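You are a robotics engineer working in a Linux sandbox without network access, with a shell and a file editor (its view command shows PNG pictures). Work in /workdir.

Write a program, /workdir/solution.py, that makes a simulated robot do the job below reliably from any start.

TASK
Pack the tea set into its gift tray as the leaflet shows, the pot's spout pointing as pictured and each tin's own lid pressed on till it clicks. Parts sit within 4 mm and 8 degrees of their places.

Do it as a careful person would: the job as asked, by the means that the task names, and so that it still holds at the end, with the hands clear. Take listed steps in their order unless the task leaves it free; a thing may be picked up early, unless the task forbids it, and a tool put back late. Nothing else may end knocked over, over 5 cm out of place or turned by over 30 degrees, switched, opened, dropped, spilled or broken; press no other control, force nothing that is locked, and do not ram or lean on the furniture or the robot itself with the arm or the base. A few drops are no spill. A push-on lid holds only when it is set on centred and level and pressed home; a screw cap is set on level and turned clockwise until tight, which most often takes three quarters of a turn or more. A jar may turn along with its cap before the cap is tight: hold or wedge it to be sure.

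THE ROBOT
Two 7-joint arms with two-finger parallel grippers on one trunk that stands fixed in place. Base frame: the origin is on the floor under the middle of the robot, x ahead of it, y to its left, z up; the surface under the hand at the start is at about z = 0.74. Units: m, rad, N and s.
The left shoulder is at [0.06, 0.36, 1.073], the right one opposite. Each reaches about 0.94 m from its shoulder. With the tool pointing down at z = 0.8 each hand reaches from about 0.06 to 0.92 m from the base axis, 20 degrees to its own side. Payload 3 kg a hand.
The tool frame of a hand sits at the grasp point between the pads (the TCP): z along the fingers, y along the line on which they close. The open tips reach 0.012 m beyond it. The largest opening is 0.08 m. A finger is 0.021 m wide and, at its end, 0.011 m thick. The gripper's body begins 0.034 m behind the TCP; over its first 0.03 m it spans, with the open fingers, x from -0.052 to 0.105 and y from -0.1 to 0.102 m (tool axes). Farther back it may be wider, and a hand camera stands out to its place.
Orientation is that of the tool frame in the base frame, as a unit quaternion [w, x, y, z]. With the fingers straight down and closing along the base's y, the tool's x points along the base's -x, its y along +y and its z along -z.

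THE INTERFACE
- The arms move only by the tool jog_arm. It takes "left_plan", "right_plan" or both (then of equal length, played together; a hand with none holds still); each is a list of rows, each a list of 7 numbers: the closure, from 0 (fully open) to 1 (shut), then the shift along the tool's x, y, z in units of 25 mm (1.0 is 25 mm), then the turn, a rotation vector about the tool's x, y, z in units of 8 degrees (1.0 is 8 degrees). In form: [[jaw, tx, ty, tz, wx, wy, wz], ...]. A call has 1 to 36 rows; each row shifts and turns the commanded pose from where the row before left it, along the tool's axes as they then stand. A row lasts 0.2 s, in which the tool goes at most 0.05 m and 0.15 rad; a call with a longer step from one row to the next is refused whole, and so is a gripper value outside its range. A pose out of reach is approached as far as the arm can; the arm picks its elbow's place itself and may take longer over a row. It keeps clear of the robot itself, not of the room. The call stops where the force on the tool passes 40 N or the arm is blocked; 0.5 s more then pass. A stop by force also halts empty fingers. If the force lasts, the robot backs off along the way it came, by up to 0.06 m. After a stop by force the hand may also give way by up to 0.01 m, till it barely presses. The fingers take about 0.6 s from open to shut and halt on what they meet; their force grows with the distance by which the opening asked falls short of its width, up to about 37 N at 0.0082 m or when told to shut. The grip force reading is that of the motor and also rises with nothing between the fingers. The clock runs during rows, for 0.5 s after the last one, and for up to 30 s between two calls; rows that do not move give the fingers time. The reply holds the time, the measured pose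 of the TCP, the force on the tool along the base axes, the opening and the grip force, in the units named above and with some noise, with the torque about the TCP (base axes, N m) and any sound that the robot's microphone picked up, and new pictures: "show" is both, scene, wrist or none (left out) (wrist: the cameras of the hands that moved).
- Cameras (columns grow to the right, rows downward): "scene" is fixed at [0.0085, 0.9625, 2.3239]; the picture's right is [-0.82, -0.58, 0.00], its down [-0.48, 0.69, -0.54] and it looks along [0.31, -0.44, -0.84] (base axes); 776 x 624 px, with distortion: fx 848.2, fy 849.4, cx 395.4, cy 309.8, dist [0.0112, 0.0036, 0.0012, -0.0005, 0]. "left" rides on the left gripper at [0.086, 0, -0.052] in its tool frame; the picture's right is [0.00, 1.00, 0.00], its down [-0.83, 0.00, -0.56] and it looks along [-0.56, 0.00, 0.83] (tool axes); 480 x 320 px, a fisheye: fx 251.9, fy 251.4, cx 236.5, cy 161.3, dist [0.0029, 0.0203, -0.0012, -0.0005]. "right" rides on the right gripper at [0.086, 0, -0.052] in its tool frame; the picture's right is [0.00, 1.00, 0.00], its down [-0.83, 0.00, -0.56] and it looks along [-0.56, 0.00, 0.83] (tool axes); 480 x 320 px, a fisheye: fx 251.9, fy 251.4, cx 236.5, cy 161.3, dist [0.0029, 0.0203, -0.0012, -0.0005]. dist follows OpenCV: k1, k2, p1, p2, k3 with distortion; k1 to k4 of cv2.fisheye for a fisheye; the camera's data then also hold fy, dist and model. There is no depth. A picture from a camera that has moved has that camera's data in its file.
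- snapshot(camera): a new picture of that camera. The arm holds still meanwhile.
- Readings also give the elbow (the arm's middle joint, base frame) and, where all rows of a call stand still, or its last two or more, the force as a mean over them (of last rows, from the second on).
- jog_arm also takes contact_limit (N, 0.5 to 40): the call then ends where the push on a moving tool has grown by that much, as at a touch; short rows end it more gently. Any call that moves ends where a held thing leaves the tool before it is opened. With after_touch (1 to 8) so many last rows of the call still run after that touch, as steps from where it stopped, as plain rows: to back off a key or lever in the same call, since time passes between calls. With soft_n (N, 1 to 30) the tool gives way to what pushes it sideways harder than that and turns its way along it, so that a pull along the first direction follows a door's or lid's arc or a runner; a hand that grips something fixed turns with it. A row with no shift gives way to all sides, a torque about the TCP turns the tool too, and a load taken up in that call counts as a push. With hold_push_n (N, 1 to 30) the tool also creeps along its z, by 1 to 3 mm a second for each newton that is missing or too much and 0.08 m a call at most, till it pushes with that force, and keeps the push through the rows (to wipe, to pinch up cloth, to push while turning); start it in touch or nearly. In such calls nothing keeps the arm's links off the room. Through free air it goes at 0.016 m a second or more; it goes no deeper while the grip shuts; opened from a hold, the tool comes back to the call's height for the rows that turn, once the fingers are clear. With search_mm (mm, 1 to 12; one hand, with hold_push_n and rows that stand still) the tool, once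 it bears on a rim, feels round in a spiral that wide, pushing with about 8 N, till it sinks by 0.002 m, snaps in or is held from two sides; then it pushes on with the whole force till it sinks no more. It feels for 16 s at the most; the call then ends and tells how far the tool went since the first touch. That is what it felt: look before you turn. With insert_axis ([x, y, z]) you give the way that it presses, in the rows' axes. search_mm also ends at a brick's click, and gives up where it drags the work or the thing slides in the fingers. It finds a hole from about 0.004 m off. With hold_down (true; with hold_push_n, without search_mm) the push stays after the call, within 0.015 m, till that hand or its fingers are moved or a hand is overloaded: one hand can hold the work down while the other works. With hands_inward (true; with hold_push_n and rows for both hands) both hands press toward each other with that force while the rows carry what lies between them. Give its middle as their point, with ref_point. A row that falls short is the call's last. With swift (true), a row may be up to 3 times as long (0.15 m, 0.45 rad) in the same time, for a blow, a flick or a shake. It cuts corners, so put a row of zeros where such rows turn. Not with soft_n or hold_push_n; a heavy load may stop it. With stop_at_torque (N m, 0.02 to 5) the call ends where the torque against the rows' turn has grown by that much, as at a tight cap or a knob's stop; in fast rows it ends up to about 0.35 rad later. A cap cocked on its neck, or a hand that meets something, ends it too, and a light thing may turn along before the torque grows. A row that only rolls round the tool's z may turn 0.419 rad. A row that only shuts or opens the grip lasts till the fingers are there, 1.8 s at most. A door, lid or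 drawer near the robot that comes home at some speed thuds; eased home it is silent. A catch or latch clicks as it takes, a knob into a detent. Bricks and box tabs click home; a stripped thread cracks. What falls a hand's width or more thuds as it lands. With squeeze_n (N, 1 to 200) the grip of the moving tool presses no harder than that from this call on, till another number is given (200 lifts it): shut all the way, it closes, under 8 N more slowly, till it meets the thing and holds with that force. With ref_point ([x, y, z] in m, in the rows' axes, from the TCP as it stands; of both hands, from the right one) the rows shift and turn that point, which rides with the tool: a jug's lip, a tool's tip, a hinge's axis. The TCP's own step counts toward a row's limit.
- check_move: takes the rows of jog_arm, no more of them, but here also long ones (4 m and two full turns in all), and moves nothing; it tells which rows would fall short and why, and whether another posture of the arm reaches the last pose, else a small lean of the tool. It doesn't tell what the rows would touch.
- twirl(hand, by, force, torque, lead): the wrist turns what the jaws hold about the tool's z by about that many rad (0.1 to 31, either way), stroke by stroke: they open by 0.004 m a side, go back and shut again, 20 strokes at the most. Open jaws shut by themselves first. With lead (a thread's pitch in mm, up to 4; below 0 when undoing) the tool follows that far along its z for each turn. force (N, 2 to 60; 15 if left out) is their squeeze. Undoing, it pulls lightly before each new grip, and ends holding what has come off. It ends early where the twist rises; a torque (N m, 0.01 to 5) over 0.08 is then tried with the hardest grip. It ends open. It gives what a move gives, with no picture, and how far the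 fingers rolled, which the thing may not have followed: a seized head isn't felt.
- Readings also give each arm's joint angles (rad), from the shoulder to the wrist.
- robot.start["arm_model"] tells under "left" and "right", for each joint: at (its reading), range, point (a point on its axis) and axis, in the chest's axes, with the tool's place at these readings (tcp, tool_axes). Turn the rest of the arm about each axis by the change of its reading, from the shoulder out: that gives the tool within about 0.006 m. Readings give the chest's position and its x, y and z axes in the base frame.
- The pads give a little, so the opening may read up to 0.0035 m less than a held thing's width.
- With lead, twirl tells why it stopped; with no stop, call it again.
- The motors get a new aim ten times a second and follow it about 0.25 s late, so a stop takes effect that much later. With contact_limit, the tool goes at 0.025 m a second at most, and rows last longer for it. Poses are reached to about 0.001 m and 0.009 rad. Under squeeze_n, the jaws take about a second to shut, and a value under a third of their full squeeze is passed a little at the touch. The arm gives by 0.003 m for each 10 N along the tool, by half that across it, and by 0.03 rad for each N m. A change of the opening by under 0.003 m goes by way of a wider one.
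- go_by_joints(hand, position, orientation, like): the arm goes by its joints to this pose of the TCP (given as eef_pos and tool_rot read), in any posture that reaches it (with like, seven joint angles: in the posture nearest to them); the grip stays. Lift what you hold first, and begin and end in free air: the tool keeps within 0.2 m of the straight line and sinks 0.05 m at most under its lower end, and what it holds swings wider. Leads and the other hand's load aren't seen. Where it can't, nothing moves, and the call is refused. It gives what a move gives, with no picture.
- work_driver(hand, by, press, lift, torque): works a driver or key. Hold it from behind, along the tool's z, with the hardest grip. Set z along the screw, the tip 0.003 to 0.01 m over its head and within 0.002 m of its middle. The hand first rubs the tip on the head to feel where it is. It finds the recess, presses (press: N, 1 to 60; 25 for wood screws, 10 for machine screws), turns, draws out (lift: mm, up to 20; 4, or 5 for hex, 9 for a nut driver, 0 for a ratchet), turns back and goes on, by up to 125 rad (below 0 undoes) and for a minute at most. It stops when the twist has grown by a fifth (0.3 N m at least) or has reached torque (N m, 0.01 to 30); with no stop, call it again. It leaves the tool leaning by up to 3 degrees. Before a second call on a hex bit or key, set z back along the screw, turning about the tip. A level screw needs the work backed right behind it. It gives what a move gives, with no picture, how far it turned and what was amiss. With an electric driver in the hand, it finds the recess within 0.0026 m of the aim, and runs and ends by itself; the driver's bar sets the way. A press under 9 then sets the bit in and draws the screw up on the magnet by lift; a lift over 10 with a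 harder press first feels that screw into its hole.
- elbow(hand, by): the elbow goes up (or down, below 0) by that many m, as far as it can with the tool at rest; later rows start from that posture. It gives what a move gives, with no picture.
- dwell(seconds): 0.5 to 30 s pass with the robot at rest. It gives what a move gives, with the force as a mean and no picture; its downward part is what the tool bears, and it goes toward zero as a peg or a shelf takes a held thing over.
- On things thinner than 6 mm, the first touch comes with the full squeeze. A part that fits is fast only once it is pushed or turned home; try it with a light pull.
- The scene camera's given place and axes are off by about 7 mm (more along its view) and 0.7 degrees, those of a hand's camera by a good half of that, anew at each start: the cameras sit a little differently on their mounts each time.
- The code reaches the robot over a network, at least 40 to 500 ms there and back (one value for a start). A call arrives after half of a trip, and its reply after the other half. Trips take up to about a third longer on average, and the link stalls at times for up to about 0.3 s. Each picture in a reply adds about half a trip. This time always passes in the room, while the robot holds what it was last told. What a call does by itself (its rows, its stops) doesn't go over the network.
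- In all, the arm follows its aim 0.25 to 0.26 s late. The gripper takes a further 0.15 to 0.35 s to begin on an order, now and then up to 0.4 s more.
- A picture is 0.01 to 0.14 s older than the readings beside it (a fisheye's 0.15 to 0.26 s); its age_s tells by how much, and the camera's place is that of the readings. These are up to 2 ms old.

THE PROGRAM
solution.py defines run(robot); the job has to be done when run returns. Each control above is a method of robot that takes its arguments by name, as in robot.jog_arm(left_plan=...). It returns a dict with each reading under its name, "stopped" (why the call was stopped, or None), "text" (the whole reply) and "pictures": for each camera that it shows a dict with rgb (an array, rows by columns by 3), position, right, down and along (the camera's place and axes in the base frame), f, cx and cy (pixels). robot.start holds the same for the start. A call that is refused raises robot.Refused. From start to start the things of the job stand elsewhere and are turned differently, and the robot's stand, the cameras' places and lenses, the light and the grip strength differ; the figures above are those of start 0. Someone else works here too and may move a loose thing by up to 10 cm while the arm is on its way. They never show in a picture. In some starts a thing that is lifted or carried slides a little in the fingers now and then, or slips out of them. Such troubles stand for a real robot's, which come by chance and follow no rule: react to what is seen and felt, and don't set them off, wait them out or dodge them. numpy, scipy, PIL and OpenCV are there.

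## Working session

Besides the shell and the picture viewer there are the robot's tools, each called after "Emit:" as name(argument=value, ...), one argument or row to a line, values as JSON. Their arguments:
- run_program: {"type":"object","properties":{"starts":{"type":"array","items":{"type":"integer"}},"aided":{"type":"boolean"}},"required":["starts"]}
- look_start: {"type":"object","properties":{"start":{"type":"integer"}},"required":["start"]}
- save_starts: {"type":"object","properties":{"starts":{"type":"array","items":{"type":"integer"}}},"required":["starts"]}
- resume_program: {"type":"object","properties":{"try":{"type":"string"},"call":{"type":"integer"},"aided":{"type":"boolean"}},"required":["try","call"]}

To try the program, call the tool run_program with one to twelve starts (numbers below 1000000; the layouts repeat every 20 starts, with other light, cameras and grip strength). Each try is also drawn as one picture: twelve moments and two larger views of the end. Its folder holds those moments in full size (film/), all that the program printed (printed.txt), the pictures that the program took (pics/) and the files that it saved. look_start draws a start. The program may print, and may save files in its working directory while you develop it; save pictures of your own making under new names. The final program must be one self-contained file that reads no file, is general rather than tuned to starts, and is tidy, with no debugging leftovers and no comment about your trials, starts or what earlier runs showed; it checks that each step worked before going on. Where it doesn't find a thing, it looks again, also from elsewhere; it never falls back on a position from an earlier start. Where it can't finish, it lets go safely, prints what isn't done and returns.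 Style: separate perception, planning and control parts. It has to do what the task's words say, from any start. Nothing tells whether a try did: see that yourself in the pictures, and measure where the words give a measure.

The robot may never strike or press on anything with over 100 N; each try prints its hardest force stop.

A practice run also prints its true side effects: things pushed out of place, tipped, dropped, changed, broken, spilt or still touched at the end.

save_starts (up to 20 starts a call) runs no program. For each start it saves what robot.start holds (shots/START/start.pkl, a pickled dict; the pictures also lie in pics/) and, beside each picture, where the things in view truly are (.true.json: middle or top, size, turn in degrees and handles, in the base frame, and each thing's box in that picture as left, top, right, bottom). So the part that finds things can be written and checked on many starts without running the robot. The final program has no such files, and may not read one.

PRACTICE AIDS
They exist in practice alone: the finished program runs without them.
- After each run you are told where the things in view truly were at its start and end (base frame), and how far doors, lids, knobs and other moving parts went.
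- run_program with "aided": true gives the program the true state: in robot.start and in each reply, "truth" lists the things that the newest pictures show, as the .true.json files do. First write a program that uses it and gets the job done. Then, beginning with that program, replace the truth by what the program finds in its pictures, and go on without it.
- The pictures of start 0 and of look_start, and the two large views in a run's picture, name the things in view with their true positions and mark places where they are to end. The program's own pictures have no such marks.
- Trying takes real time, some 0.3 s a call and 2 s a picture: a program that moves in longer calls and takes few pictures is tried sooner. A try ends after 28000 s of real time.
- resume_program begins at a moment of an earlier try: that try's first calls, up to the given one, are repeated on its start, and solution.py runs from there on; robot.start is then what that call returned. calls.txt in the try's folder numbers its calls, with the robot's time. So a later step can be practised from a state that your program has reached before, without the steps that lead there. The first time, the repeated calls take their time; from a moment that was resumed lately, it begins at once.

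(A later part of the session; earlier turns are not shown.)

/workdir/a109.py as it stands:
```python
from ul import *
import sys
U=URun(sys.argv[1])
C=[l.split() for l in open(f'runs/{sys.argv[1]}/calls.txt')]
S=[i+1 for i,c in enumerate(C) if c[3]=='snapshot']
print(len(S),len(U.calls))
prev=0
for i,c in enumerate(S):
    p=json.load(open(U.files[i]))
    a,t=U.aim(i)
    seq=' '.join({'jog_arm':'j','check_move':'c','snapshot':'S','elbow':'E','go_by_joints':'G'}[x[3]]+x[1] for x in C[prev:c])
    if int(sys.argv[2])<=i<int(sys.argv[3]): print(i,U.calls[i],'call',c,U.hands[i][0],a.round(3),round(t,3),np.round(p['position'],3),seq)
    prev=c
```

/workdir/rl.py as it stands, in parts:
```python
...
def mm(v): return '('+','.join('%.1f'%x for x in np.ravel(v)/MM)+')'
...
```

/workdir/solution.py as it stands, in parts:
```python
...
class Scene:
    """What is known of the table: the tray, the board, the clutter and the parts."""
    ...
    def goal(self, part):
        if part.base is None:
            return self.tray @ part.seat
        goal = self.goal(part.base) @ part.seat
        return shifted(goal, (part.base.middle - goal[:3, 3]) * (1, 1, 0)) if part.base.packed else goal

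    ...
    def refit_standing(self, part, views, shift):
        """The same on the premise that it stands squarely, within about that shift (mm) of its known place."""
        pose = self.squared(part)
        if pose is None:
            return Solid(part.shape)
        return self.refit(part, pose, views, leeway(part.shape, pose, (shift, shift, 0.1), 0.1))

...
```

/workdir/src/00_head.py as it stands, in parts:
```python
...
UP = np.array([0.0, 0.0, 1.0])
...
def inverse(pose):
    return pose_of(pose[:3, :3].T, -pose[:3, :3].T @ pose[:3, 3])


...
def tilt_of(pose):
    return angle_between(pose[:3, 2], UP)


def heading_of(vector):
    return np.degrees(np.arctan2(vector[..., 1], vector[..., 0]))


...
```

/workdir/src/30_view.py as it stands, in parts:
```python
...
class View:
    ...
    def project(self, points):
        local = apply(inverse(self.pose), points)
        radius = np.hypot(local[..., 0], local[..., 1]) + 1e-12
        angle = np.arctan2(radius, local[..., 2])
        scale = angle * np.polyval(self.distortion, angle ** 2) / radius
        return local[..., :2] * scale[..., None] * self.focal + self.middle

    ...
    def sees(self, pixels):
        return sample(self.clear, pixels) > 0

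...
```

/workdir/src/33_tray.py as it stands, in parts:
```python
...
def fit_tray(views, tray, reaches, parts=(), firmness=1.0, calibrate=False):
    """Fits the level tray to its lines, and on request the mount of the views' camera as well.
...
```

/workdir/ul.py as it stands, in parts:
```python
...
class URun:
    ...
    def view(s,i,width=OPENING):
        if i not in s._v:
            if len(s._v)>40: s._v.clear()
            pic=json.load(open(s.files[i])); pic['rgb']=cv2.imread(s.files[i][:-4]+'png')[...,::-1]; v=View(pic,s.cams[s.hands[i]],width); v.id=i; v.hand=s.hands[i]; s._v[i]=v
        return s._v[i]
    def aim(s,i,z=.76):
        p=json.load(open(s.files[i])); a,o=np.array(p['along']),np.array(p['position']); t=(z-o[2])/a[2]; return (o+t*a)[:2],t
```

Emit:
run_program(
  starts=[730,731,732,733,734,735,736,737,738,739],
  aided=false,
)

```text
start 730: the program ran to its end; ended at 1072 s after 627 calls; force stops 0; side effects: none; picture: runs/027_start730/film.png
truly, at the start (base frame, m): green tasting cup middle [0.566, 0.48, 0.769], turned 3.0 degrees; white tasting cup middle [0.489, 0.557, 0.769], turned 147.0 degrees; blue tasting cup middle [0.644, 0.47, 0.769], turned 2.0 degrees; blue tasting cup middle [0.717, 0.589, 0.769], turned 169.0 degrees; white tasting cup middle [0.48, 0.451, 0.769], turned -137.0 degrees; green tasting cup middle [0.628, 0.603, 0.769], turned -67.0 degrees; small clay pot middle [0.496, -0.055, 0.774], turned -2.0 degrees; small clay pot lid middle [0.62, -0.176, 0.764], turned -44.0 degrees; cream sharing jug middle [0.73, 0.5, 0.778], turned -104.0 degrees; small red tin middle [0.788, -0.204, 0.767], turned 58.0 degrees; small green tin middle [0.758, 0.015, 0.774], turned 88.0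 degrees; small black tin middle [0.545, -0.246, 0.759], turned 0.0 degrees; bamboo leaf scoop middle [0.71, 0.205, 0.759], turned -90.0 degrees; clay tortoise middle [0.749, 0.342, 0.768], turned 100.0 degrees; red tin lid middle [0.685, -0.213, 0.755], turned 43.0 degrees; green tin lid middle [0.703, -0.067, 0.759], turned -74.0 degrees
truly, at the end (base frame, m): green tasting cup middle [0.475, 0.35, 0.776], turned 3.0 degrees; white tasting cup middle [0.475, 0.119, 0.776], turned 148.0 degrees; blue tasting cup middle [0.475, 0.234, 0.776], turned 2.0 degrees; blue tasting cup middle [0.475, 0.176, 0.776], turned 168.0 degrees; white tasting cup middle [0.475, 0.292, 0.776], turned -137.0 degrees; green tasting cup middle [0.476, 0.061, 0.776], turned -68.0 degrees; small clay pot middle [0.599, 0.32, 0.781], turned -90.0 degrees; small clay pot lid middle [0.599, 0.321, 0.808], turned -47.0 degrees; cream sharing jug middle [0.61, 0.227, 0.785], turned -89.0 degrees; small red tin middle [0.61, 0.164, 0.781], turned 90.0 degrees; small green tin middle [0.61, 0.11, 0.781], turned 91.0 degrees; small black tin middle [0.61, 0.058, 0.781], turned -89.0 degrees; bamboo leaf scoop middle [0.54, 0.106, 0.772], turned -90.0 degrees; clay tortoise middle [0.539, 0.218, 0.775], turned -90.0 degrees; red tin lid middle [0.61, 0.164, 0.802], turned -153.0 degrees; green tin lid middle [0.61, 0.11, 0.802], turned -74.0 degrees
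Setback: the lid of the pot may no longer be where it was
Setback: things have been moved
The tea set is packed.

start 731: the program ran to its end; ended at 1336 s after 797 calls; force stops 0; side effects: none; picture: runs/027_start731/film.png
truly, at the start (base frame, m): green tasting cup middle [0.544, 0.446, 0.769], turned -101.0 degrees; white tasting cup middle [0.397, 0.407, 0.769], turned 8.0 degrees; blue tasting cup middle [0.385, 0.54, 0.769], turned 131.0 degrees; blue tasting cup middle [0.317, 0.448, 0.769], turned -148.0 degrees; white tasting cup middle [0.291, 0.552, 0.769], turned 129.0 degrees; green tasting cup middle [0.462, 0.543, 0.769], turned 4.0 degrees; small clay pot middle [0.315, -0.135, 0.774], turned -65.0 degrees; small clay pot lid middle [0.56, 0.076, 0.764], turned 176.0 degrees; cream sharing jug middle [0.55, 0.544, 0.778], turned 6.0 degrees; small red tin middle [0.553, -0.051, 0.774], turned -55.0 degrees; small green tin middle [0.583, -0.131, 0.774], turned -5.0 degrees; small black tin middle [0.452, -0.087, 0.774], turned 60.0 degrees; bamboo leaf scoop middle [0.59, 0.218, 0.759], turned -83.0 degrees; clay tortoise middle [0.634, 0.463, 0.762], turned 127.0 degrees; red tin lid middle [0.628, -0.195, 0.754], turned 110.0 degrees; green tin lid middle [0.359, -0.263, 0.755], turned 4.0 degrees
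truly, at the end (base frame, m): green tasting cup middle [0.325, 0.301, 0.776], turned -102.0 degrees; white tasting cup middle [0.325, 0.068, 0.776], turned 8.0 degrees; blue tasting cup middle [0.326, 0.127, 0.776], turned 131.0 degrees; blue tasting cup middle [0.326, 0.184, 0.776], turned 132.0 degrees; white tasting cup middle [0.325, 0.244, 0.776], turned 40.0 degrees; green tasting cup middle [0.325, 0.011, 0.776], turned 4.0 degrees; small clay pot middle [0.45, 0.271, 0.781], turned -85.0 degrees; small clay pot lid middle [0.451, 0.27, 0.808], turned 177.0 degrees; cream sharing jug middle [0.459, 0.177, 0.785], turned -90.0 degrees; small red tin middle [0.46, 0.112, 0.781], turned -90.0 degrees; small green tin middle [0.458, 0.062, 0.781], turned -89.0 degrees; small black tin middle [0.46, 0.01, 0.781], turned 93.0 degrees; bamboo leaf scoop middle [0.39, 0.057, 0.772], turned -90.0 degrees; clay tortoise middle [0.387, 0.166, 0.775], turned -90.0 degrees; red tin lid middle [0.46, 0.112, 0.802], turned -4.0 degrees; green tin lid middle [0.458, 0.062, 0.802], turned -25.0 degrees
Setback: the part has left the fingers
Not packed: pot, lid of the pot

start 732: the program ran to its end; ended at 1101 s after 660 calls; force stops 0; side effects: none; picture: runs/027_start732/film.png
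truly, at the start (base frame, m): green tasting cup middle [0.385, 0.373, 0.769], turned -62.0 degrees; white tasting cup middle [0.27, 0.425, 0.769], turned 141.0 degrees; blue tasting cup middle [0.467, 0.336, 0.769], turned -106.0 degrees; blue tasting cup middle [0.64, 0.474, 0.757], turned 128.0 degrees; white tasting cup middle [0.556, 0.368, 0.769], turned 27.0 degrees; green tasting cup middle [0.421, 0.453, 0.769], turned 150.0 degrees; small clay pot middle [0.304, -0.222, 0.774], turned 168.0 degrees; small clay pot lid middle [0.573, 0.001, 0.764], turned -113.0 degrees; cream sharing jug middle [0.549, 0.507, 0.778], turned 143.0 degrees; small red tin middle [0.613, -0.061, 0.774], turned 97.0 degrees; small green tin middle [0.443, -0.127, 0.774], turned -8.0 degrees; small black tin middle [0.655, -0.352, 0.759], turned 96.0 degrees; bamboo leaf scoop middle [0.56, 0.105, 0.759], turned -90.0 degrees; clay tortoise middle [0.603, 0.289, 0.768], turned 85.0 degrees; red tin lid middle [0.432, -0.212, 0.759], turned -88.0 degrees; green tin lid middle [0.494, -0.222, 0.759], turned 143.0 degrees
truly, at the end (base frame, m): green tasting cup middle [0.325, 0.25, 0.776], turned -83.0 degrees; white tasting cup middle [0.326, 0.016, 0.776], turned 31.0 degrees; blue tasting cup middle [0.325, 0.135, 0.776], turned -105.0 degrees; blue tasting cup middle [0.324, 0.076, 0.776], turned 128.0 degrees; white tasting cup middle [0.325, 0.191, 0.776], turned 26.0 degrees; green tasting cup middle [0.325, -0.039, 0.776], turned 155.0 degrees; small clay pot middle [0.451, 0.22, 0.781], turned -91.0 degrees; small clay pot lid middle [0.451, 0.219, 0.808], turned -112.0 degrees; cream sharing jug middle [0.458, 0.126, 0.785], turned -88.0 degrees; small red tin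 middle [0.46, 0.062, 0.781], turned 88.0 degrees; small green tin middle [0.46, 0.01, 0.781], turned -92.0 degrees; small black tin middle [0.46, -0.041, 0.781], turned -90.0 degrees; bamboo leaf scoop middle [0.389, 0.007, 0.772], turned -90.0 degrees; clay tortoise middle [0.387, 0.116, 0.775], turned -90.0 degrees; red tin lid middle [0.46, 0.062, 0.802], turned -89.0 degrees; green tin lid middle [0.46, 0.01, 0.802], turned 142.0 degrees
Setback: things have been moved
Setback: the part has left the fingers
The tea set is packed.

start 733: the program ran to its end; ended at 965 s after 559 calls; force stops 0; side effects: none; picture: runs/027_start733/film.png
truly, at the start (base frame, m): green tasting cup middle [0.447, 0.441, 0.769], turned 22.0 degrees; white tasting cup middle [0.358, 0.601, 0.769], turned -4.0 degrees; blue tasting cup middle [0.708, 0.568, 0.757], turned -113.0 degrees; blue tasting cup middle [0.525, 0.572, 0.769], turned -21.0 degrees; white tasting cup middle [0.431, 0.587, 0.769], turned -62.0 degrees; green tasting cup middle [0.599, 0.493, 0.769], turned 76.0 degrees; small clay pot middle [0.446, -0.034, 0.774], turned -178.0 degrees; small clay pot lid middle [0.686, 0.23, 0.754], turned 92.0 degrees; cream sharing jug middle [0.614, 0.605, 0.778], turned -75.0 degrees; small red tin middle [0.599, 0.09, 0.774], turned 177.0 degrees; small green tin middle [0.698, -0.191, 0.759], turned -165.0 degrees; small black tin middle [0.64, -0.196, 0.774], turned -166.0 degrees; bamboo leaf scoop middle [0.595, 0.233, 0.759], turned 92.0 degrees; clay tortoise middle [0.61, 0.385, 0.768], turned -76.0 degrees; red tin lid middle [0.509, -0.166, 0.759], turned -135.0 degrees; green tin lid middle [0.416, -0.214, 0.755], turned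 -143.0 degrees
truly, at the end (base frame, m): white tasting cup middle [0.375, 0.118, 0.776], turned -5.0 degrees; blue tasting cup middle [0.375, 0.174, 0.776], turned -113.0 degrees; blue tasting cup middle [0.374, 0.234, 0.776], turned -23.0 degrees; white tasting cup middle [0.375, 0.292, 0.776], turned -62.0 degrees; green tasting cup middle [0.375, 0.35, 0.776], turned 77.0 degrees; small clay pot middle [0.502, 0.319, 0.781], turned -90.0 degrees; small clay pot lid middle [0.501, 0.319, 0.808], turned 94.0 degrees; cream sharing jug middle [0.51, 0.227, 0.785], turned -90.0 degrees; small red tin middle [0.508, 0.164, 0.781], turned 92.0 degrees; small green tin middle [0.508, 0.112, 0.781], turned 89.0 degrees; bamboo leaf scoop middle [0.439, 0.106, 0.772], turned 90.0 degrees; clay tortoise middle [0.438, 0.217, 0.775], turned -89.0 degrees; red tin lid middle [0.508, 0.164, 0.802], turned -134.0 degrees; green tin lid middle [0.508, 0.112, 0.802], turned -161.0 degrees; black tin lid middle [0.508, 0.059, 0.802], turned 24.0 degrees
The tea set is packed.

start 734: the program ran to its end; ended at 1078 s after 615 calls; force stops 0; side effects: none; picture: runs/027_start734/film.png
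truly, at the start (base frame, m): green tasting cup middle [0.408, 0.406, 0.769], turned -175.0 degrees; white tasting cup middle [0.763, 0.386, 0.758], turned 151.0 degrees; blue tasting cup middle [0.593, 0.367, 0.769], turned 171.0 degrees; blue tasting cup middle [0.501, 0.347, 0.769], turned 82.0 degrees; white tasting cup middle [0.409, 0.298, 0.769], turned 35.0 degrees; green tasting cup middle [0.674, 0.348, 0.769], turned 22.0 degrees; small clay pot middle [0.415, -0.235, 0.774], turned -65.0 degrees; small clay pot lid middle [0.468, -0.369, 0.757], turned 146.0 degrees; cream sharing jug middle [0.738, 0.436, 0.766], turned -89.0 degrees; small red tin middle [0.573, -0.262, 0.774], turned -94.0 degrees; small green tin middle [0.685, -0.264, 0.774], turned -111.0 degrees; small black tin middle [0.396, -0.334, 0.774], turned 132.0 degrees; bamboo leaf scoop middle [0.66, 0.055, 0.759], turned -90.0 degrees; clay tortoise middle [0.699, 0.194, 0.768], turned -74.0 degrees; red tin lid middle [0.574, -0.197, 0.759], turned -105.0 degrees; green tin lid middle [0.599, -0.365, 0.755], turned 141.0 degrees
truly, at the end (base frame, m): green tasting cup middle [0.425, -0.09, 0.776], turned -175.0 degrees; white tasting cup middle [0.426, -0.031, 0.776], turned 158.0 degrees; blue tasting cup middle [0.425, 0.083, 0.776], turned 172.0 degrees; blue tasting cup middle [0.425, 0.025, 0.776], turned 83.0 degrees; white tasting cup middle [0.425, 0.143, 0.776], turned 35.0 degrees; green tasting cup middle [0.425, 0.199, 0.776], turned 22.0 degrees; small clay pot middle [0.551, 0.171, 0.781], turned -90.0 degrees; small clay pot lid middle [0.551, 0.17, 0.808], turned 99.0 degrees; cream sharing jug middle [0.558, 0.076, 0.785], turned -90.0 degrees; small red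 tin middle [0.56, 0.014, 0.781], turned -91.0 degrees; small green tin middle [0.558, -0.039, 0.781], turned -88.0 degrees; small black tin middle [0.559, -0.09, 0.781], turned 87.0 degrees; bamboo leaf scoop middle [0.49, -0.043, 0.772], turned -90.0 degrees; clay tortoise middle [0.488, 0.067, 0.775], turned -90.0 degrees; red tin lid middle [0.56, 0.014, 0.802], turned -105.0 degrees; green tin lid middle [0.558, -0.039, 0.802], turned 106.0 degrees
The tea set is packed.

start 735: the program ran to its end; ended at 918 s after 566 calls; force stops 0; side effects: none; picture: runs/027_start735/film.png
truly, at the start (base frame, m): green tasting cup middle [0.717, 0.424, 0.769], turned -139.0 degrees; white tasting cup middle [0.437, 0.407, 0.769], turned 40.0 degrees; blue tasting cup middle [0.629, 0.333, 0.769], turned -90.0 degrees; blue tasting cup middle [0.587, 0.451, 0.769], turned -49.0 degrees; white tasting cup middle [0.435, 0.32, 0.769], turned -145.0 degrees; green tasting cup middle [0.539, 0.339, 0.769], turned 43.0 degrees; small clay pot middle [0.426, -0.319, 0.774], turned 113.0 degrees; small clay pot lid middle [0.513, -0.214, 0.764], turned -108.0 degrees; cream sharing jug middle [0.707, 0.192, 0.778], turned -178.0 degrees; small red tin middle [0.533, -0.35, 0.774], turned -99.0 degrees; small green tin middle [0.884, -0.418, 0.759], turned -41.0 degrees; small black tin middle [0.61, -0.173, 0.774], turned 23.0 degrees; bamboo leaf scoop middle [0.749, 0.039, 0.759], turned -89.0 degrees; clay tortoise middle [0.706, 0.296, 0.768], turned -149.0 degrees; red tin lid middle [0.446, -0.186, 0.759], turned 2.0 degrees; green tin lid middle [0.594, -0.386, 0.747], turned -163.0 degrees
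truly, at the end (base frame, m): green tasting cup middle [0.476, -0.091, 0.776], turned -139.0 degrees; white tasting cup middle [0.477, -0.033, 0.776], turned 40.0 degrees; blue tasting cup middle [0.475, 0.084, 0.776], turned -90.0 degrees; blue tasting cup middle [0.476, 0.026, 0.776], turned -49.0 degrees; white tasting cup middle [0.474, 0.143, 0.776], turned -145.0 degrees; green tasting cup middle [0.476, 0.2, 0.776], turned 44.0 degrees; small clay pot middle [0.6, 0.169, 0.781], turned -90.0 degrees; small clay pot lid middle [0.601, 0.168, 0.808], turned -108.0 degrees; cream sharing jug middle [0.609, 0.077, 0.785], turned -92.0 degrees; small red tin middle [0.609, 0.013, 0.781], turned -89.0 degrees; small green tin middle [0.609, -0.038, 0.781], turned -91.0 degrees; small black tin middle [0.608, -0.09, 0.781], turned 88.0 degrees; bamboo leaf scoop middle [0.54, -0.044, 0.772], turned -90.0 degrees; clay tortoise middle [0.538, 0.067, 0.775], turned -90.0 degrees; red tin lid middle [0.609, 0.013, 0.802], turned 2.0 degrees; green tin lid middle [0.609, -0.038, 0.802], turned -164.0 degrees
Setback: things have been moved
The tea set is packed.

start 736: the program ran to its end; ended at 1247 s after 757 calls; force stops 0; side effects: none; picture: runs/027_start736/film.png
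truly, at the start (base frame, m): green tasting cup middle [0.576, 0.271, 0.769], turned 12.0 degrees; white tasting cup middle [0.389, 0.456, 0.769], turned 149.0 degrees; blue tasting cup middle [0.283, 0.347, 0.769], turned 123.0 degrees; blue tasting cup middle [0.645, 0.409, 0.757], turned 61.0 degrees; white tasting cup middle [0.412, 0.346, 0.769], turned -34.0 degrees; green tasting cup middle [0.464, 0.443, 0.769], turned -1.0 degrees; small clay pot middle [0.516, -0.374, 0.767], turned 11.0 degrees; small clay pot lid middle [0.587, -0.082, 0.764], turned -71.0 degrees; cream sharing jug middle [0.612, 0.189, 0.778], turned 179.0 degrees; small red tin middle [0.369, -0.266, 0.774], turned 142.0 degrees; small green tin middle [0.669, -0.336, 0.759], turned -99.0 degrees; small black tin middle [0.345, -0.187, 0.774], turned 65.0 degrees; bamboo leaf scoop middle [0.564, 0.025, 0.759], turned 94.0 degrees; clay tortoise middle [0.545, 0.139, 0.768], turned 153.0 degrees; red tin lid middle [0.591, -0.144, 0.759], turned -74.0 degrees; green tin lid middle [0.268, -0.189, 0.759], turned 173.0 degrees
truly, at the end (base frame, m): green tasting cup middle [0.324, 0.2, 0.776], turned 12.0 degrees; white tasting cup middle [0.325, -0.031, 0.776], turned 149.0 degrees; blue tasting cup middle [0.325, 0.088, 0.776], turned 36.0 degrees; blue tasting cup middle [0.325, 0.026, 0.776], turned 61.0 degrees; white tasting cup middle [0.328, 0.142, 0.776], turned -33.0 degrees; green tasting cup middle [0.326, -0.09, 0.776], turned -2.0 degrees; small clay pot middle [0.45, 0.172, 0.781], turned -90.0 degrees; small clay pot lid middle [0.45, 0.172, 0.808], turned -72.0 degrees; cream sharing jug middle [0.461, 0.077, 0.785], turned -92.0 degrees; small red tin middle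 [0.459, 0.013, 0.781], turned 87.0 degrees; small green tin middle [0.46, -0.04, 0.781], turned -88.0 degrees; small black tin middle [0.461, -0.091, 0.781], turned 91.0 degrees; bamboo leaf scoop middle [0.389, -0.044, 0.772], turned 90.0 degrees; clay tortoise middle [0.389, 0.067, 0.775], turned -90.0 degrees; red tin lid middle [0.459, 0.013, 0.802], turned -75.0 degrees; green tin lid middle [0.46, -0.04, 0.802], turned -177.0 degrees
Setback: the red tin is turned otherwise than it seemed
Setback: the part has left the fingers
Setback: the part has left the fingers
Setback: the lid of the black tin does not go down into its place
The tea set is packed.

start 737: the program ran to its end; ended at 1028 s after 616 calls; force stops 0; side effects: none; picture: runs/027_start737/film.png
truly, at the start (base frame, m): green tasting cup middle [0.497, 0.533, 0.769], turned -90.0 degrees; white tasting cup middle [0.391, 0.621, 0.769], turned -68.0 degrees; blue tasting cup middle [0.615, 0.49, 0.769], turned 70.0 degrees; blue tasting cup middle [0.508, 0.617, 0.769], turned -116.0 degrees; white tasting cup middle [0.405, 0.507, 0.769], turned -144.0 degrees; green tasting cup middle [0.579, 0.615, 0.769], turned -90.0 degrees; small clay pot middle [0.391, -0.102, 0.774], turned -60.0 degrees; small clay pot lid middle [0.622, -0.171, 0.755], turned -9.0 degrees; cream sharing jug middle [0.637, 0.587, 0.778], turned -91.0 degrees; small red tin middle [0.685, -0.198, 0.759], turned -2.0 degrees; small green tin middle [0.495, -0.011, 0.774], turned -179.0 degrees; small black tin middle [0.425, 0.019, 0.774], turned -11.0 degrees; bamboo leaf scoop middle [0.656, 0.291, 0.759], turned 65.0 degrees; clay tortoise middle [0.664, 0.654, 0.768], turned 0.0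 degrees; red tin lid middle [0.49, -0.144, 0.759], turned -95.0 degrees; green tin lid middle [0.708, -0.096, 0.759], turned -107.0 degrees
truly, at the end (base frame, m): green tasting cup middle [0.425, 0.398, 0.776], turned -90.0 degrees; white tasting cup middle [0.426, 0.168, 0.776], turned -68.0 degrees; blue tasting cup middle [0.425, 0.284, 0.776], turned 69.0 degrees; blue tasting cup middle [0.426, 0.225, 0.776], turned -117.0 degrees; white tasting cup middle [0.425, 0.342, 0.776], turned -143.0 degrees; green tasting cup middle [0.425, 0.11, 0.776], turned -96.0 degrees; small clay pot middle [0.55, 0.369, 0.781], turned -90.0 degrees; small clay pot lid middle [0.55, 0.369, 0.808], turned -9.0 degrees; cream sharing jug middle [0.56, 0.277, 0.785], turned -89.0 degrees; small red tin middle [0.559, 0.212, 0.781], turned 87.0 degrees; small green tin middle [0.56, 0.16, 0.781], turned -92.0 degrees; bamboo leaf scoop middle [0.491, 0.156, 0.772], turned 90.0 degrees; clay tortoise middle [0.487, 0.266, 0.775], turned -90.0 degrees; red tin lid middle [0.559, 0.212, 0.802], turned -96.0 degrees; green tin lid middle [0.56, 0.16, 0.802], turned -107.0 degrees
Setback: the part has left the fingers
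The tea set is packed.

start 738: the program ran to its end; ended at 1074 s after 630 calls; force stops 0; side effects: none; picture: runs/027_start738/film.png
truly, at the start (base frame, m): green tasting cup middle [0.587, 0.499, 0.769], turned 129.0 degrees; white tasting cup middle [0.305, 0.555, 0.769], turned -134.0 degrees; blue tasting cup middle [0.455, 0.468, 0.769], turned 158.0 degrees; blue tasting cup middle [0.599, 0.409, 0.769], turned 93.0 degrees; white tasting cup middle [0.315, 0.483, 0.769], turned -90.0 degrees; green tasting cup middle [0.658, 0.572, 0.757], turned -11.0 degrees; small clay pot middle [0.354, -0.061, 0.774], turned -15.0 degrees; small clay pot lid middle [0.611, -0.028, 0.764], turned 77.0 degrees; cream sharing jug middle [0.523, 0.567, 0.778], turned 180.0 degrees; small red tin middle [0.49, -0.069, 0.774], turned -64.0 degrees; small green tin middle [0.579, 0.106, 0.774], turned -81.0 degrees; small black tin middle [0.582, 0.036, 0.774], turned 177.0 degrees; bamboo leaf scoop middle [0.571, 0.231, 0.759], turned -96.0 degrees; clay tortoise middle [0.631, 0.216, 0.762], turned -2.0 degrees; red tin lid middle [0.298, -0.166, 0.759], turned 156.0 degrees; green tin lid middle [0.477, -0.2, 0.759], turned -6.0 degrees
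truly, at the end (base frame, m): green tasting cup middle [0.323, 0.35, 0.776], turned 128.0 degrees; white tasting cup middle [0.324, 0.118, 0.776], turned 135.0 degrees; blue tasting cup middle [0.324, 0.234, 0.776], turned 127.0 degrees; blue tasting cup middle [0.325, 0.177, 0.776], turned 93.0 degrees; white tasting cup middle [0.325, 0.293, 0.776], turned 158.0 degrees; green tasting cup middle [0.325, 0.059, 0.776], turned -12.0 degrees; small clay pot middle [0.451, 0.32, 0.781], turned -91.0 degrees; small clay pot lid middle [0.452, 0.32, 0.808], turned 77.0 degrees; cream sharing jug middle [0.459, 0.227, 0.785], turned -90.0 degrees; small red tin middle [0.458, 0.163, 0.781], turned -89.0 degrees; small green tin middle [0.458, 0.11, 0.781], turned -90.0 degrees; small black tin middle [0.46, 0.059, 0.781], turned 88.0 degrees; bamboo leaf scoop middle [0.389, 0.108, 0.772], turned -90.0 degrees; clay tortoise middle [0.389, 0.216, 0.775], turned -90.0 degrees; red tin lid middle [0.458, 0.163, 0.802], turned -144.0 degrees; green tin lid middle [0.458, 0.11, 0.802], turned -6.0 degrees
Setback: the jug may no longer be where it was
Setback: things have been moved
The tea set is packed.

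start 739: the program ran to its end; ended at 1182 s after 618 calls; force stops 0; side effects: none; picture: runs/027_start739/film.png
truly, at the start (base frame, m): green tasting cup middle [0.571, 0.515, 0.769], turned -44.0 degrees; white tasting cup middle [0.376, 0.639, 0.769], turned -54.0 degrees; blue tasting cup middle [0.681, 0.537, 0.769], turned 162.0 degrees; blue tasting cup middle [0.489, 0.644, 0.769], turned -156.0 degrees; white tasting cup middle [0.384, 0.506, 0.769], turned -54.0 degrees; green tasting cup middle [0.625, 0.636, 0.769], turned 66.0 degrees; small clay pot middle [0.387, -0.098, 0.774], turned 35.0 degrees; small clay pot lid middle [0.653, -0.104, 0.764], turned -68.0 degrees; cream sharing jug middle [0.701, 0.613, 0.778], turned -144.0 degrees; small red tin middle [0.757, -0.116, 0.759], turned -65.0 degrees; small green tin middle [0.685, -0.211, 0.759], turned -7.0 degrees; small black tin middle [0.628, -0.022, 0.774], turned -135.0 degrees; bamboo leaf scoop middle [0.686, 0.235, 0.759], turned 81.0 degrees; clay tortoise middle [0.645, 0.339, 0.768], turned 24.0 degrees; red tin lid middle [0.421, -0.012, 0.759], turned 81.0 degrees; green tin lid middle [0.48, -0.077, 0.759], turned -167.0 degrees
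truly, at the end (base frame, m): green tasting cup middle [0.427, 0.398, 0.776], turned -44.0 degrees; white tasting cup middle [0.426, 0.169, 0.776], turned -56.0 degrees; blue tasting cup middle [0.426, 0.284, 0.776], turned 162.0 degrees; blue tasting cup middle [0.424, 0.227, 0.776], turned -156.0 degrees; white tasting cup middle [0.425, 0.341, 0.776], turned -54.0 degrees; green tasting cup middle [0.425, 0.11, 0.776], turned 65.0 degrees; small clay pot middle [0.551, 0.371, 0.781], turned -96.0 degrees; small clay pot lid middle [0.551, 0.371, 0.808], turned -71.0 degrees; cream sharing jug middle [0.56, 0.277, 0.785], turned -93.0 degrees; small red tin middle [0.56, 0.214, 0.781], turned -88.0 degrees; small green tin middle [0.56, 0.161, 0.781], turned -87.0 degrees; small black tin middle [0.56, 0.109, 0.781], turned -88.0 degrees; bamboo leaf scoop middle [0.49, 0.156, 0.772], turned 90.0 degrees; clay tortoise middle [0.487, 0.268, 0.775], turned -90.0 degrees; red tin lid middle [0.56, 0.214, 0.802], turned 80.0 degrees; green tin lid middle [0.56, 0.161, 0.802], turned -168.0 degrees
Setback: the green tin is turned otherwise than it seemed
The tea set is packed.
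```

```bash
cd /workdir; cat > a112.py <<'E'
from ul import *
import sys
name,part=sys.argv[1],sys.argv[2]
U=URun(name); sc=Scene(U.tray)
P=[p for p in sc.parts if p.name.startswith(part)][0]
g=sc.goal(P)
tray=U.tray
for i in range(24,len(U.files)):
    a,t=U.aim(i)
    if np.linalg.norm(a-g[:2,3])<float(sys.argv[3]):
        v=U.view(i)
        if not v.sees(v.project(g[None,:3,3]+0.02*UP))[0]: continue
        tr,share=fit_tray([v],tray,(10,7,5,3,2,2),[],firmness=100)
        if share<.3: tr=tray
        sc.tray=tr; P.pose=sc.goal(P)
        f=sc.refit_standing(P,[v],5)
        m=inverse(sc.goal(P))@f.pose
        print(i,U.calls[i],U.hands[i][0],a.round(3),'share %.2f tray'%share,mm((tr-tray)[:2,3]),'%.1f'%(heading_of(tr[:3,0])-heading_of(tray[:3,0])),' part %.2f'%f.score,mm((f.pose-sc.goal(P))[:2,3]),'%.1f'%heading_of(m[:3,0]))
E
(python a112.py 027_start736 "cup 3" 0.11 > o1.txt; python a112.py 027_start736 "cup 2" 0.11 >> o1.txt) & (python a112.py 027_start731 pot 0.12 > o2.txt; echo >> o2.txt; python a112.py 027_start739 pot 0.12 >> o2.txt); wait; cat o1.txt; echo; cat o2.txt
```

```text
131 631 r [0.41 0.06] share 0.51 tray (-0.5,0.3) -0.1  part 0.01 (0.8,-0.2) 0.0
132 638 r [0.39 0.07] share 0.65 tray (-0.2,0.3) -0.1  part 0.01 (0.3,0.2) 0.0
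141 682 r [0.33 0.13] share 0.61 tray (-0.1,0.8) -0.0  part 0.02 (1.4,-0.3) -0.0
142 689 r [0.33 0.14] share 0.55 tray (-0.1,0.8) -0.0  part 0.01 (1.2,-1.4) 0.0
146 709 l [0.32 0.12] share 0.45 tray (-0.2,1.5) 0.0  part 0.19 (0.1,0.4) -0.0
147 714 l [0.32 0.13] share 0.58 tray (-0.7,1.8) -0.1  part 0.92 (-0.5,2.5) -0.0
151 734 l [0.34 0.04] share 0.46 tray (-0.8,1.2) -0.1  part 0.64 (-1.2,3.4) -0.0
152 741 l [0.33 0.03] share 0.47 tray (-0.5,1.1) -0.1  part 0.72 (-1.1,3.4) 0.0
165 802 l [0.41 0.06] share 0.44 tray (-0.6,1.5) -0.1  part 0.91 (-0.7,3.5) -0.0
166 806 l [0.4  0.04] share 0.38 tray (-0.5,1.7) -0.1  part 0.67 (-1.4,2.3) -0.0
132 638 r [0.39 0.07] share 0.65 tray (-0.2,0.3) -0.1  part 0.03 (1.1,1.1) -0.0
137 661 l [0.31 0.21] share 0.75 tray (-0.4,1.6) -0.1  part 0.02 (-1.4,2.0) -0.0
141 682 r [0.33 0.13] share 0.61 tray (-0.1,0.8) -0.0  part 0.10 (1.6,-2.4) -0.0
142 689 r [0.33 0.14] share 0.55 tray (-0.1,0.8) -0.0  part 0.55 (2.4,-0.1) 0.0
146 709 l [0.32 0.12] share 0.45 tray (-0.2,1.5) 0.0  part 0.89 (2.7,-0.4) 0.0
147 714 l [0.32 0.13] share 0.58 tray (-0.7,1.8) -0.1  part 0.90 (2.6,-0.7) 0.0
151 734 l [0.34 0.04] share 0.46 tray (-0.8,1.2) -0.1  part 0.42 (2.4,0.1) 0.0
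167 809 l [0.4  0.16] share 0.47 tray (-0.5,1.6) -0.1  part 0.56 (2.1,-1.2) -0.0
168 812 l [0.41 0.18] share 0.42 tray (-0.5,1.8) -0.1  part 0.92 (2.4,-0.5) 0.0

44 182 r [0.46 0.26] share 0.80 tray (-0.1,-0.4) -0.2  part 0.12 (0.4,1.9) -137.5
45 188 r [0.44 0.28] share 0.90 tray (-0.0,-0.0) -0.2  part 0.59 (-1.6,1.0) 3.8
49 207 r [0.45 0.27] share 0.80 tray (0.1,0.5) -0.2  part 0.46 (-0.9,0.7) 4.9
50 213 r [0.46 0.29] share 0.85 tray (0.4,0.3) -0.2  part 0.54 (-0.9,-0.3) 5.5
54 235 l [0.46 0.2 ] share 0.49 tray (-0.3,1.3) -0.2  part 0.55 (-1.8,-0.4) 4.4
107 512 l [0.4  0.16] share 0.49 tray (-0.5,0.9) -0.3  part 0.44 (-2.6,4.1) -146.6
108 517 l [0.39 0.17] share 0.66 tray (-0.5,1.0) -0.3  part 0.38 (-1.5,1.6) 3.8
143 692 l [0.4  0.26] share 0.36 tray (-0.3,1.4) -0.3  part 0.41 (0.4,-1.3) 7.6
144 695 l [0.41 0.28] share 0.43 tray (-0.1,1.6) -0.1  part 0.47 (0.1,-0.7) 6.8
145 698 l [0.46 0.28] share 0.52 tray (0.1,1.5) -0.1  part 0.51 (-0.5,-0.4) 6.0
146 701 l [0.46 0.26] share 0.40 tray (-0.0,1.3) -0.1  part 0.53 (-0.3,0.0) 5.4
147 704 l [0.47 0.24] share 0.37 tray (-0.0,1.1) -0.2  part 0.54 (-0.6,0.0) 5.0
148 708 l [0.48 0.29] share 0.53 tray (0.2,1.6) -0.1  part 0.55 (-0.6,-0.4) 5.6
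149 712 l [0.45 0.27] share 0.43 tray (-0.1,1.6) -0.1  part 0.40 (-0.3,0.2) 7.2
150 720 l [0.46 0.27] share 0.46 tray (-0.2,1.2) -0.1  part 0.44 (-0.8,0.3) 3.9
151 726 l [0.47 0.26] share 0.43 tray (0.0,1.5) -0.1  part 0.44 (-0.2,-0.2) 5.8
156 745 l [0.4  0.26] share 0.37 tray (-0.3,1.4) -0.3  part 0.39 (0.3,0.4) 5.6
157 749 l [0.41 0.28] share 0.46 tray (-0.1,1.4) -0.1  part 0.47 (-0.3,-0.8) 5.9
158 752 l [0.46 0.28] share 0.51 tray (-0.2,1.6) -0.1  part 0.50 (-0.7,-0.8) 5.6
159 755 l [0.46 0.26] share 0.41 tray (-0.0,1.4) -0.1  part 0.52 (-0.1,0.1) 5.2
160 758 l [0.47 0.24] share 0.36 tray (-0.1,1.5) -0.2  part 0.56 (-0.5,-0.2) 5.3
161 761 l [0.48 0.29] share 0.52 tray (0.1,1.5) -0.1  part 0.50 (-0.6,-0.4) 5.6
162 765 l [0.46 0.27] share 0.48 tray (-0.5,1.3) -0.1  part 0.47 (0.2,0.0) 5.4
163 772 l [0.46 0.27] share 0.48 tray (0.1,1.4) -0.0  part 0.51 (-1.0,0.3) 4.9
164 778 l [0.47 0.26] share 0.41 tray (0.0,1.6) -0.1  part 0.48 (-0.3,-0.0) 6.7
169 798 l [0.4  0.26] share 0.37 tray (-0.4,1.3) -0.3  part 0.44 (0.5,-1.2) 8.0
170 801 l [0.41 0.29] share 0.43 tray (-0.1,1.7) -0.1  part 0.49 (-0.6,-1.1) 5.9
171 804 l [0.46 0.28] share 0.52 tray (-0.0,1.6) -0.1  part 0.47 (-0.9,-0.8) 5.6
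172 807 l [0.46 0.26] share 0.37 tray (0.1,1.3) -0.1  part 0.51 (0.1,0.1) 5.7
173 810 l [0.47 0.24] share 0.35 tray (0.0,1.3) -0.2  part 0.53 (-0.9,-0.5) 5.2
174 814 l [0.48 0.29] share 0.53 tray (0.0,1.6) -0.1  part 0.47 (-0.8,0.1) 6.4
175 818 l [0.46 0.27] share 0.53 tray (-0.0,1.4) -0.1  part 0.50 (0.3,0.2) 5.9
176 826 l [0.45 0.27] share 0.47 tray (0.0,1.4) -0.1  part 0.50 (-0.7,0.3) 4.0
177 832 l [0.47 0.26] share 0.43 tray (-0.4,1.5) -0.1  part 0.51 (-0.4,0.0) 6.6
182 852 l [0.4  0.26] share 0.36 tray (-0.5,1.2) -0.3  part 0.38 (0.3,-0.8) 8.1
183 855 l [0.41 0.28] share 0.44 tray (0.1,1.7) -0.1  part 0.44 (0.2,-0.6) 7.0

29 125 l [0.55 0.35] share 0.64 tray (-1.4,1.2) -0.1  part 0.15 (1.2,-0.9) 87.8
30 128 l [0.55 0.36] share 0.64 tray (-1.3,0.9) -0.1  part 0.20 (2.1,3.2) 80.0
31 132 l [0.55 0.35] share 0.66 tray (-1.0,0.9) -0.1  part 0.19 (0.8,-3.2) 99.1
32 139 l [0.55 0.37] share 0.87 tray (-1.1,0.9) -0.1  part 0.66 (-0.7,0.4) -6.3
33 142 l [0.56 0.38] share 0.86 tray (-0.8,1.2) -0.1  part 0.65 (-0.1,-0.0) -4.7
34 145 l [0.56 0.36] share 0.93 tray (-0.6,0.9) -0.1  part 0.62 (-0.2,0.4) -5.1
38 165 l [0.55 0.37] share 0.58 tray (-0.7,0.5) -0.1  part 0.46 (0.2,0.4) -5.4
39 171 l [0.55 0.35] share 0.64 tray (-0.6,0.6) -0.1  part 0.51 (-1.0,-0.3) -6.7
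40 174 l [0.57 0.35] share 0.93 tray (-0.6,1.0) -0.1  part 0.57 (0.3,0.3) -4.9
41 177 l [0.57 0.4 ] share 0.86 tray (-0.7,1.0) -0.1  part 0.57 (0.3,0.2) -5.3
45 199 l [0.55 0.28] share 0.67 tray (-0.2,1.0) -0.1  part 0.46 (-0.5,0.1) -3.8
46 205 l [0.56 0.28] share 0.73 tray (-0.6,1.0) -0.1  part 0.46 (0.0,-0.6) -4.8
98 484 l [0.65 0.34] share 0.36 tray (-0.4,1.2) -0.1  part 0.49 (0.0,-0.8) -9.1
99 487 l [0.65 0.34] share 0.57 tray (-0.6,1.0) -0.0  part 0.42 (-0.5,-0.6) -6.4
100 491 l [0.63 0.36] share 0.31 tray (0.1,1.3) -0.1  part 0.39 (1.0,0.3) -12.1
101 498 l [0.5  0.27] share 0.44 tray (-1.1,0.5) -0.1  part 0.24 (0.0,-0.7) -149.3
102 504 l [0.49 0.27] share 0.61 tray (-0.7,0.6) -0.0  part 0.47 (-1.5,-0.1) -5.8
111 544 l [0.43 0.36] share 0.41 tray (-0.7,0.5) -0.0  part 0.00 (0.2,-0.9) -5.1
135 664 l [0.51 0.26] share 0.41 tray (-0.6,0.8) -0.1  part 0.45 (4.1,1.3) -9.1
137 670 l [0.5  0.37] share 0.39 tray (-0.7,0.8) -0.1  part 0.38 (2.2,-1.3) -3.0
138 673 l [0.51 0.39] share 0.50 tray (-0.8,1.6) -0.1  part 0.49 (-0.5,-0.8) -2.8
```

```bash
cd /workdir && python a109.py 027_start731 143 153; python a109.py 027_start731 41 46;  python a109.py 027_start739 25 35; cat > a113.py <<'E'
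from ul import *
import sys
U=URun(sys.argv[1]); I=list(map(int,sys.argv[2:]))
for i in I:
    v=U.view(i); t=v.tool; print(i,t[:3,3].round(4),'lean %.1f'%(180-tilt_of(t)),'y-heading %.1f'%heading_of(t[:3,1]))
ims=[cv2.imread(U.files[i][:-4]+'png') for i in I]
ims=[np.clip(i*1.4,0,255).astype(np.uint8) for i in ims]
while len(ims)%3: ims.append(ims[0]*0)
cv2.imwrite('/workdir/v/a.png',np.vstack([np.hstack(ims[k:k+3]) for k in range(0,len(ims),3)]))
E
python a113.py 027_start731 43 44 45 149 150 151 162 163 164
```

```text
184 184
143 692 call 637 l [0.4  0.26] 0.185 [0.35 0.35 0.91] c1047.8 j1049.9 S1050.0
144 695 call 640 l [0.41 0.28] 0.184 [0.32 0.23 0.91] c1050.3 j1054.8 S1054.9
145 698 call 643 l [0.46 0.28] 0.186 [0.38 0.22 0.91] c1058.7 j1060.7 S1060.9
146 701 call 646 l [0.46 0.26] 0.184 [0.4  0.35 0.91] c1061.2 j1065.6 S1065.8
147 704 call 649 l [0.47 0.24] 0.22 [0.4  0.35 0.94] c1069.2 j1070.8 S1071.1
148 708 call 653 l [0.48 0.29] 0.222 [0.38 0.23 0.94] E1072.5 c1072.7 j1077.2 S1077.3
149 712 call 657 l [0.45 0.27] 0.177 [0.37 0.3  0.92] c1079.2 j1081.7 j1082.5 S1082.7
150 720 call 664 l [0.46 0.27] 0.165 [0.37 0.3  0.9 ] j1083.9 j1086.6 j1088.8 c1089.0 j1090.5 j1091.3 S1091.5
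151 726 call 670 l [0.47 0.26] 0.2 [0.37 0.3  0.92] j1092.9 j1093.9 j1096.3 j1097.5 j1100.4 S1100.5
152 731 call 675 r [0.41 0.04] 0.186 [0.3  0.03 0.91] j1104.2 G1108.7 c1108.9 j1114.3 S1114.5
184 184
41 166 call 140 r [ 0.32 -0.13] 0.174 [ 0.22 -0.13  0.9 ] c211.9 j213.9 S214.1
42 169 call 143 r [ 0.32 -0.13] 0.176 [ 0.31 -0.23  0.91] c214.3 j218.8 S218.9
43 175 call 148 r [ 0.32 -0.13] 0.125 [ 0.41 -0.14  0.85] c221.0 j224.6 j225.7 j226.5 S226.6
44 182 call 154 r [0.46 0.26] 0.118 [0.53 0.22 0.84] j230.4 j232.5 c232.7 j237.1 j238.0 S238.1
45 188 call 160 r [0.44 0.28] 0.152 [0.53 0.22 0.87] j239.4 j240.4 j243.9 j245.1 j247.9 S248.1
139 139
25 101 call 82 r [ 0.68 -0.21] 0.153 [ 0.61 -0.17  0.89] c133.8 j138.5 S138.8
26 106 call 86 l [ 0.4 -0.1] 0.171 [ 0.3  -0.08  0.9 ] j146.2 c146.7 j152.5 S152.9
27 110 call 89 l [ 0.38 -0.11] 0.175 [ 0.4  -0.01  0.91] c153.6 j158.2 S158.6
28 117 call 95 l [ 0.4  -0.09] 0.128 [ 0.45 -0.04  0.87] E163.0 c163.5 j165.6 j166.6 j167.7 S168.1
29 125 call 102 l [0.55 0.35] 0.119 [0.57 0.29 0.86] j172.7 j175.1 c175.6 j183.7 j185.2 j186.3 S186.7
30 128 call 105 l [0.55 0.36] 0.123 [0.58 0.28 0.85] j188.8 j190.1 S190.5
31 132 call 108 l [0.55 0.35] 0.123 [0.57 0.29 0.86] j192.5 j193.7 S194.1
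32 139 call 114 l [0.55 0.37] 0.15 [0.57 0.29 0.88] j195.8 j197.1 j200.9 j202.4 j205.5 S205.9
33 142 call 117 l [0.56 0.38] 0.186 [0.49 0.31 0.91] c207.3 j210.6 S211.0
34 145 call 120 l [0.56 0.36] 0.185 [0.48 0.43 0.91] c211.7 j216.3 S216.7
43 [ 0.31 -0.13  0.81] lean 10.2 y-heading -91.6
44 [0.45 0.27 0.81] lean 10.2 y-heading -120.0
45 [0.45 0.27 0.83] lean 11.6 y-heading -119.5
149 [0.45 0.27 0.86] lean 5.7 y-heading 72.3
150 [0.45 0.27 0.85] lean 0.1 y-heading 72.3
151 [0.45 0.27 0.87] lean 0.6 y-heading 72.3
162 [0.45 0.27 0.86] lean 5.3 y-heading 62.6
163 [0.45 0.27 0.85] lean 0.5 y-heading 63.1
164 [0.45 0.27 0.87] lean 0.4 y-heading 62.7
```

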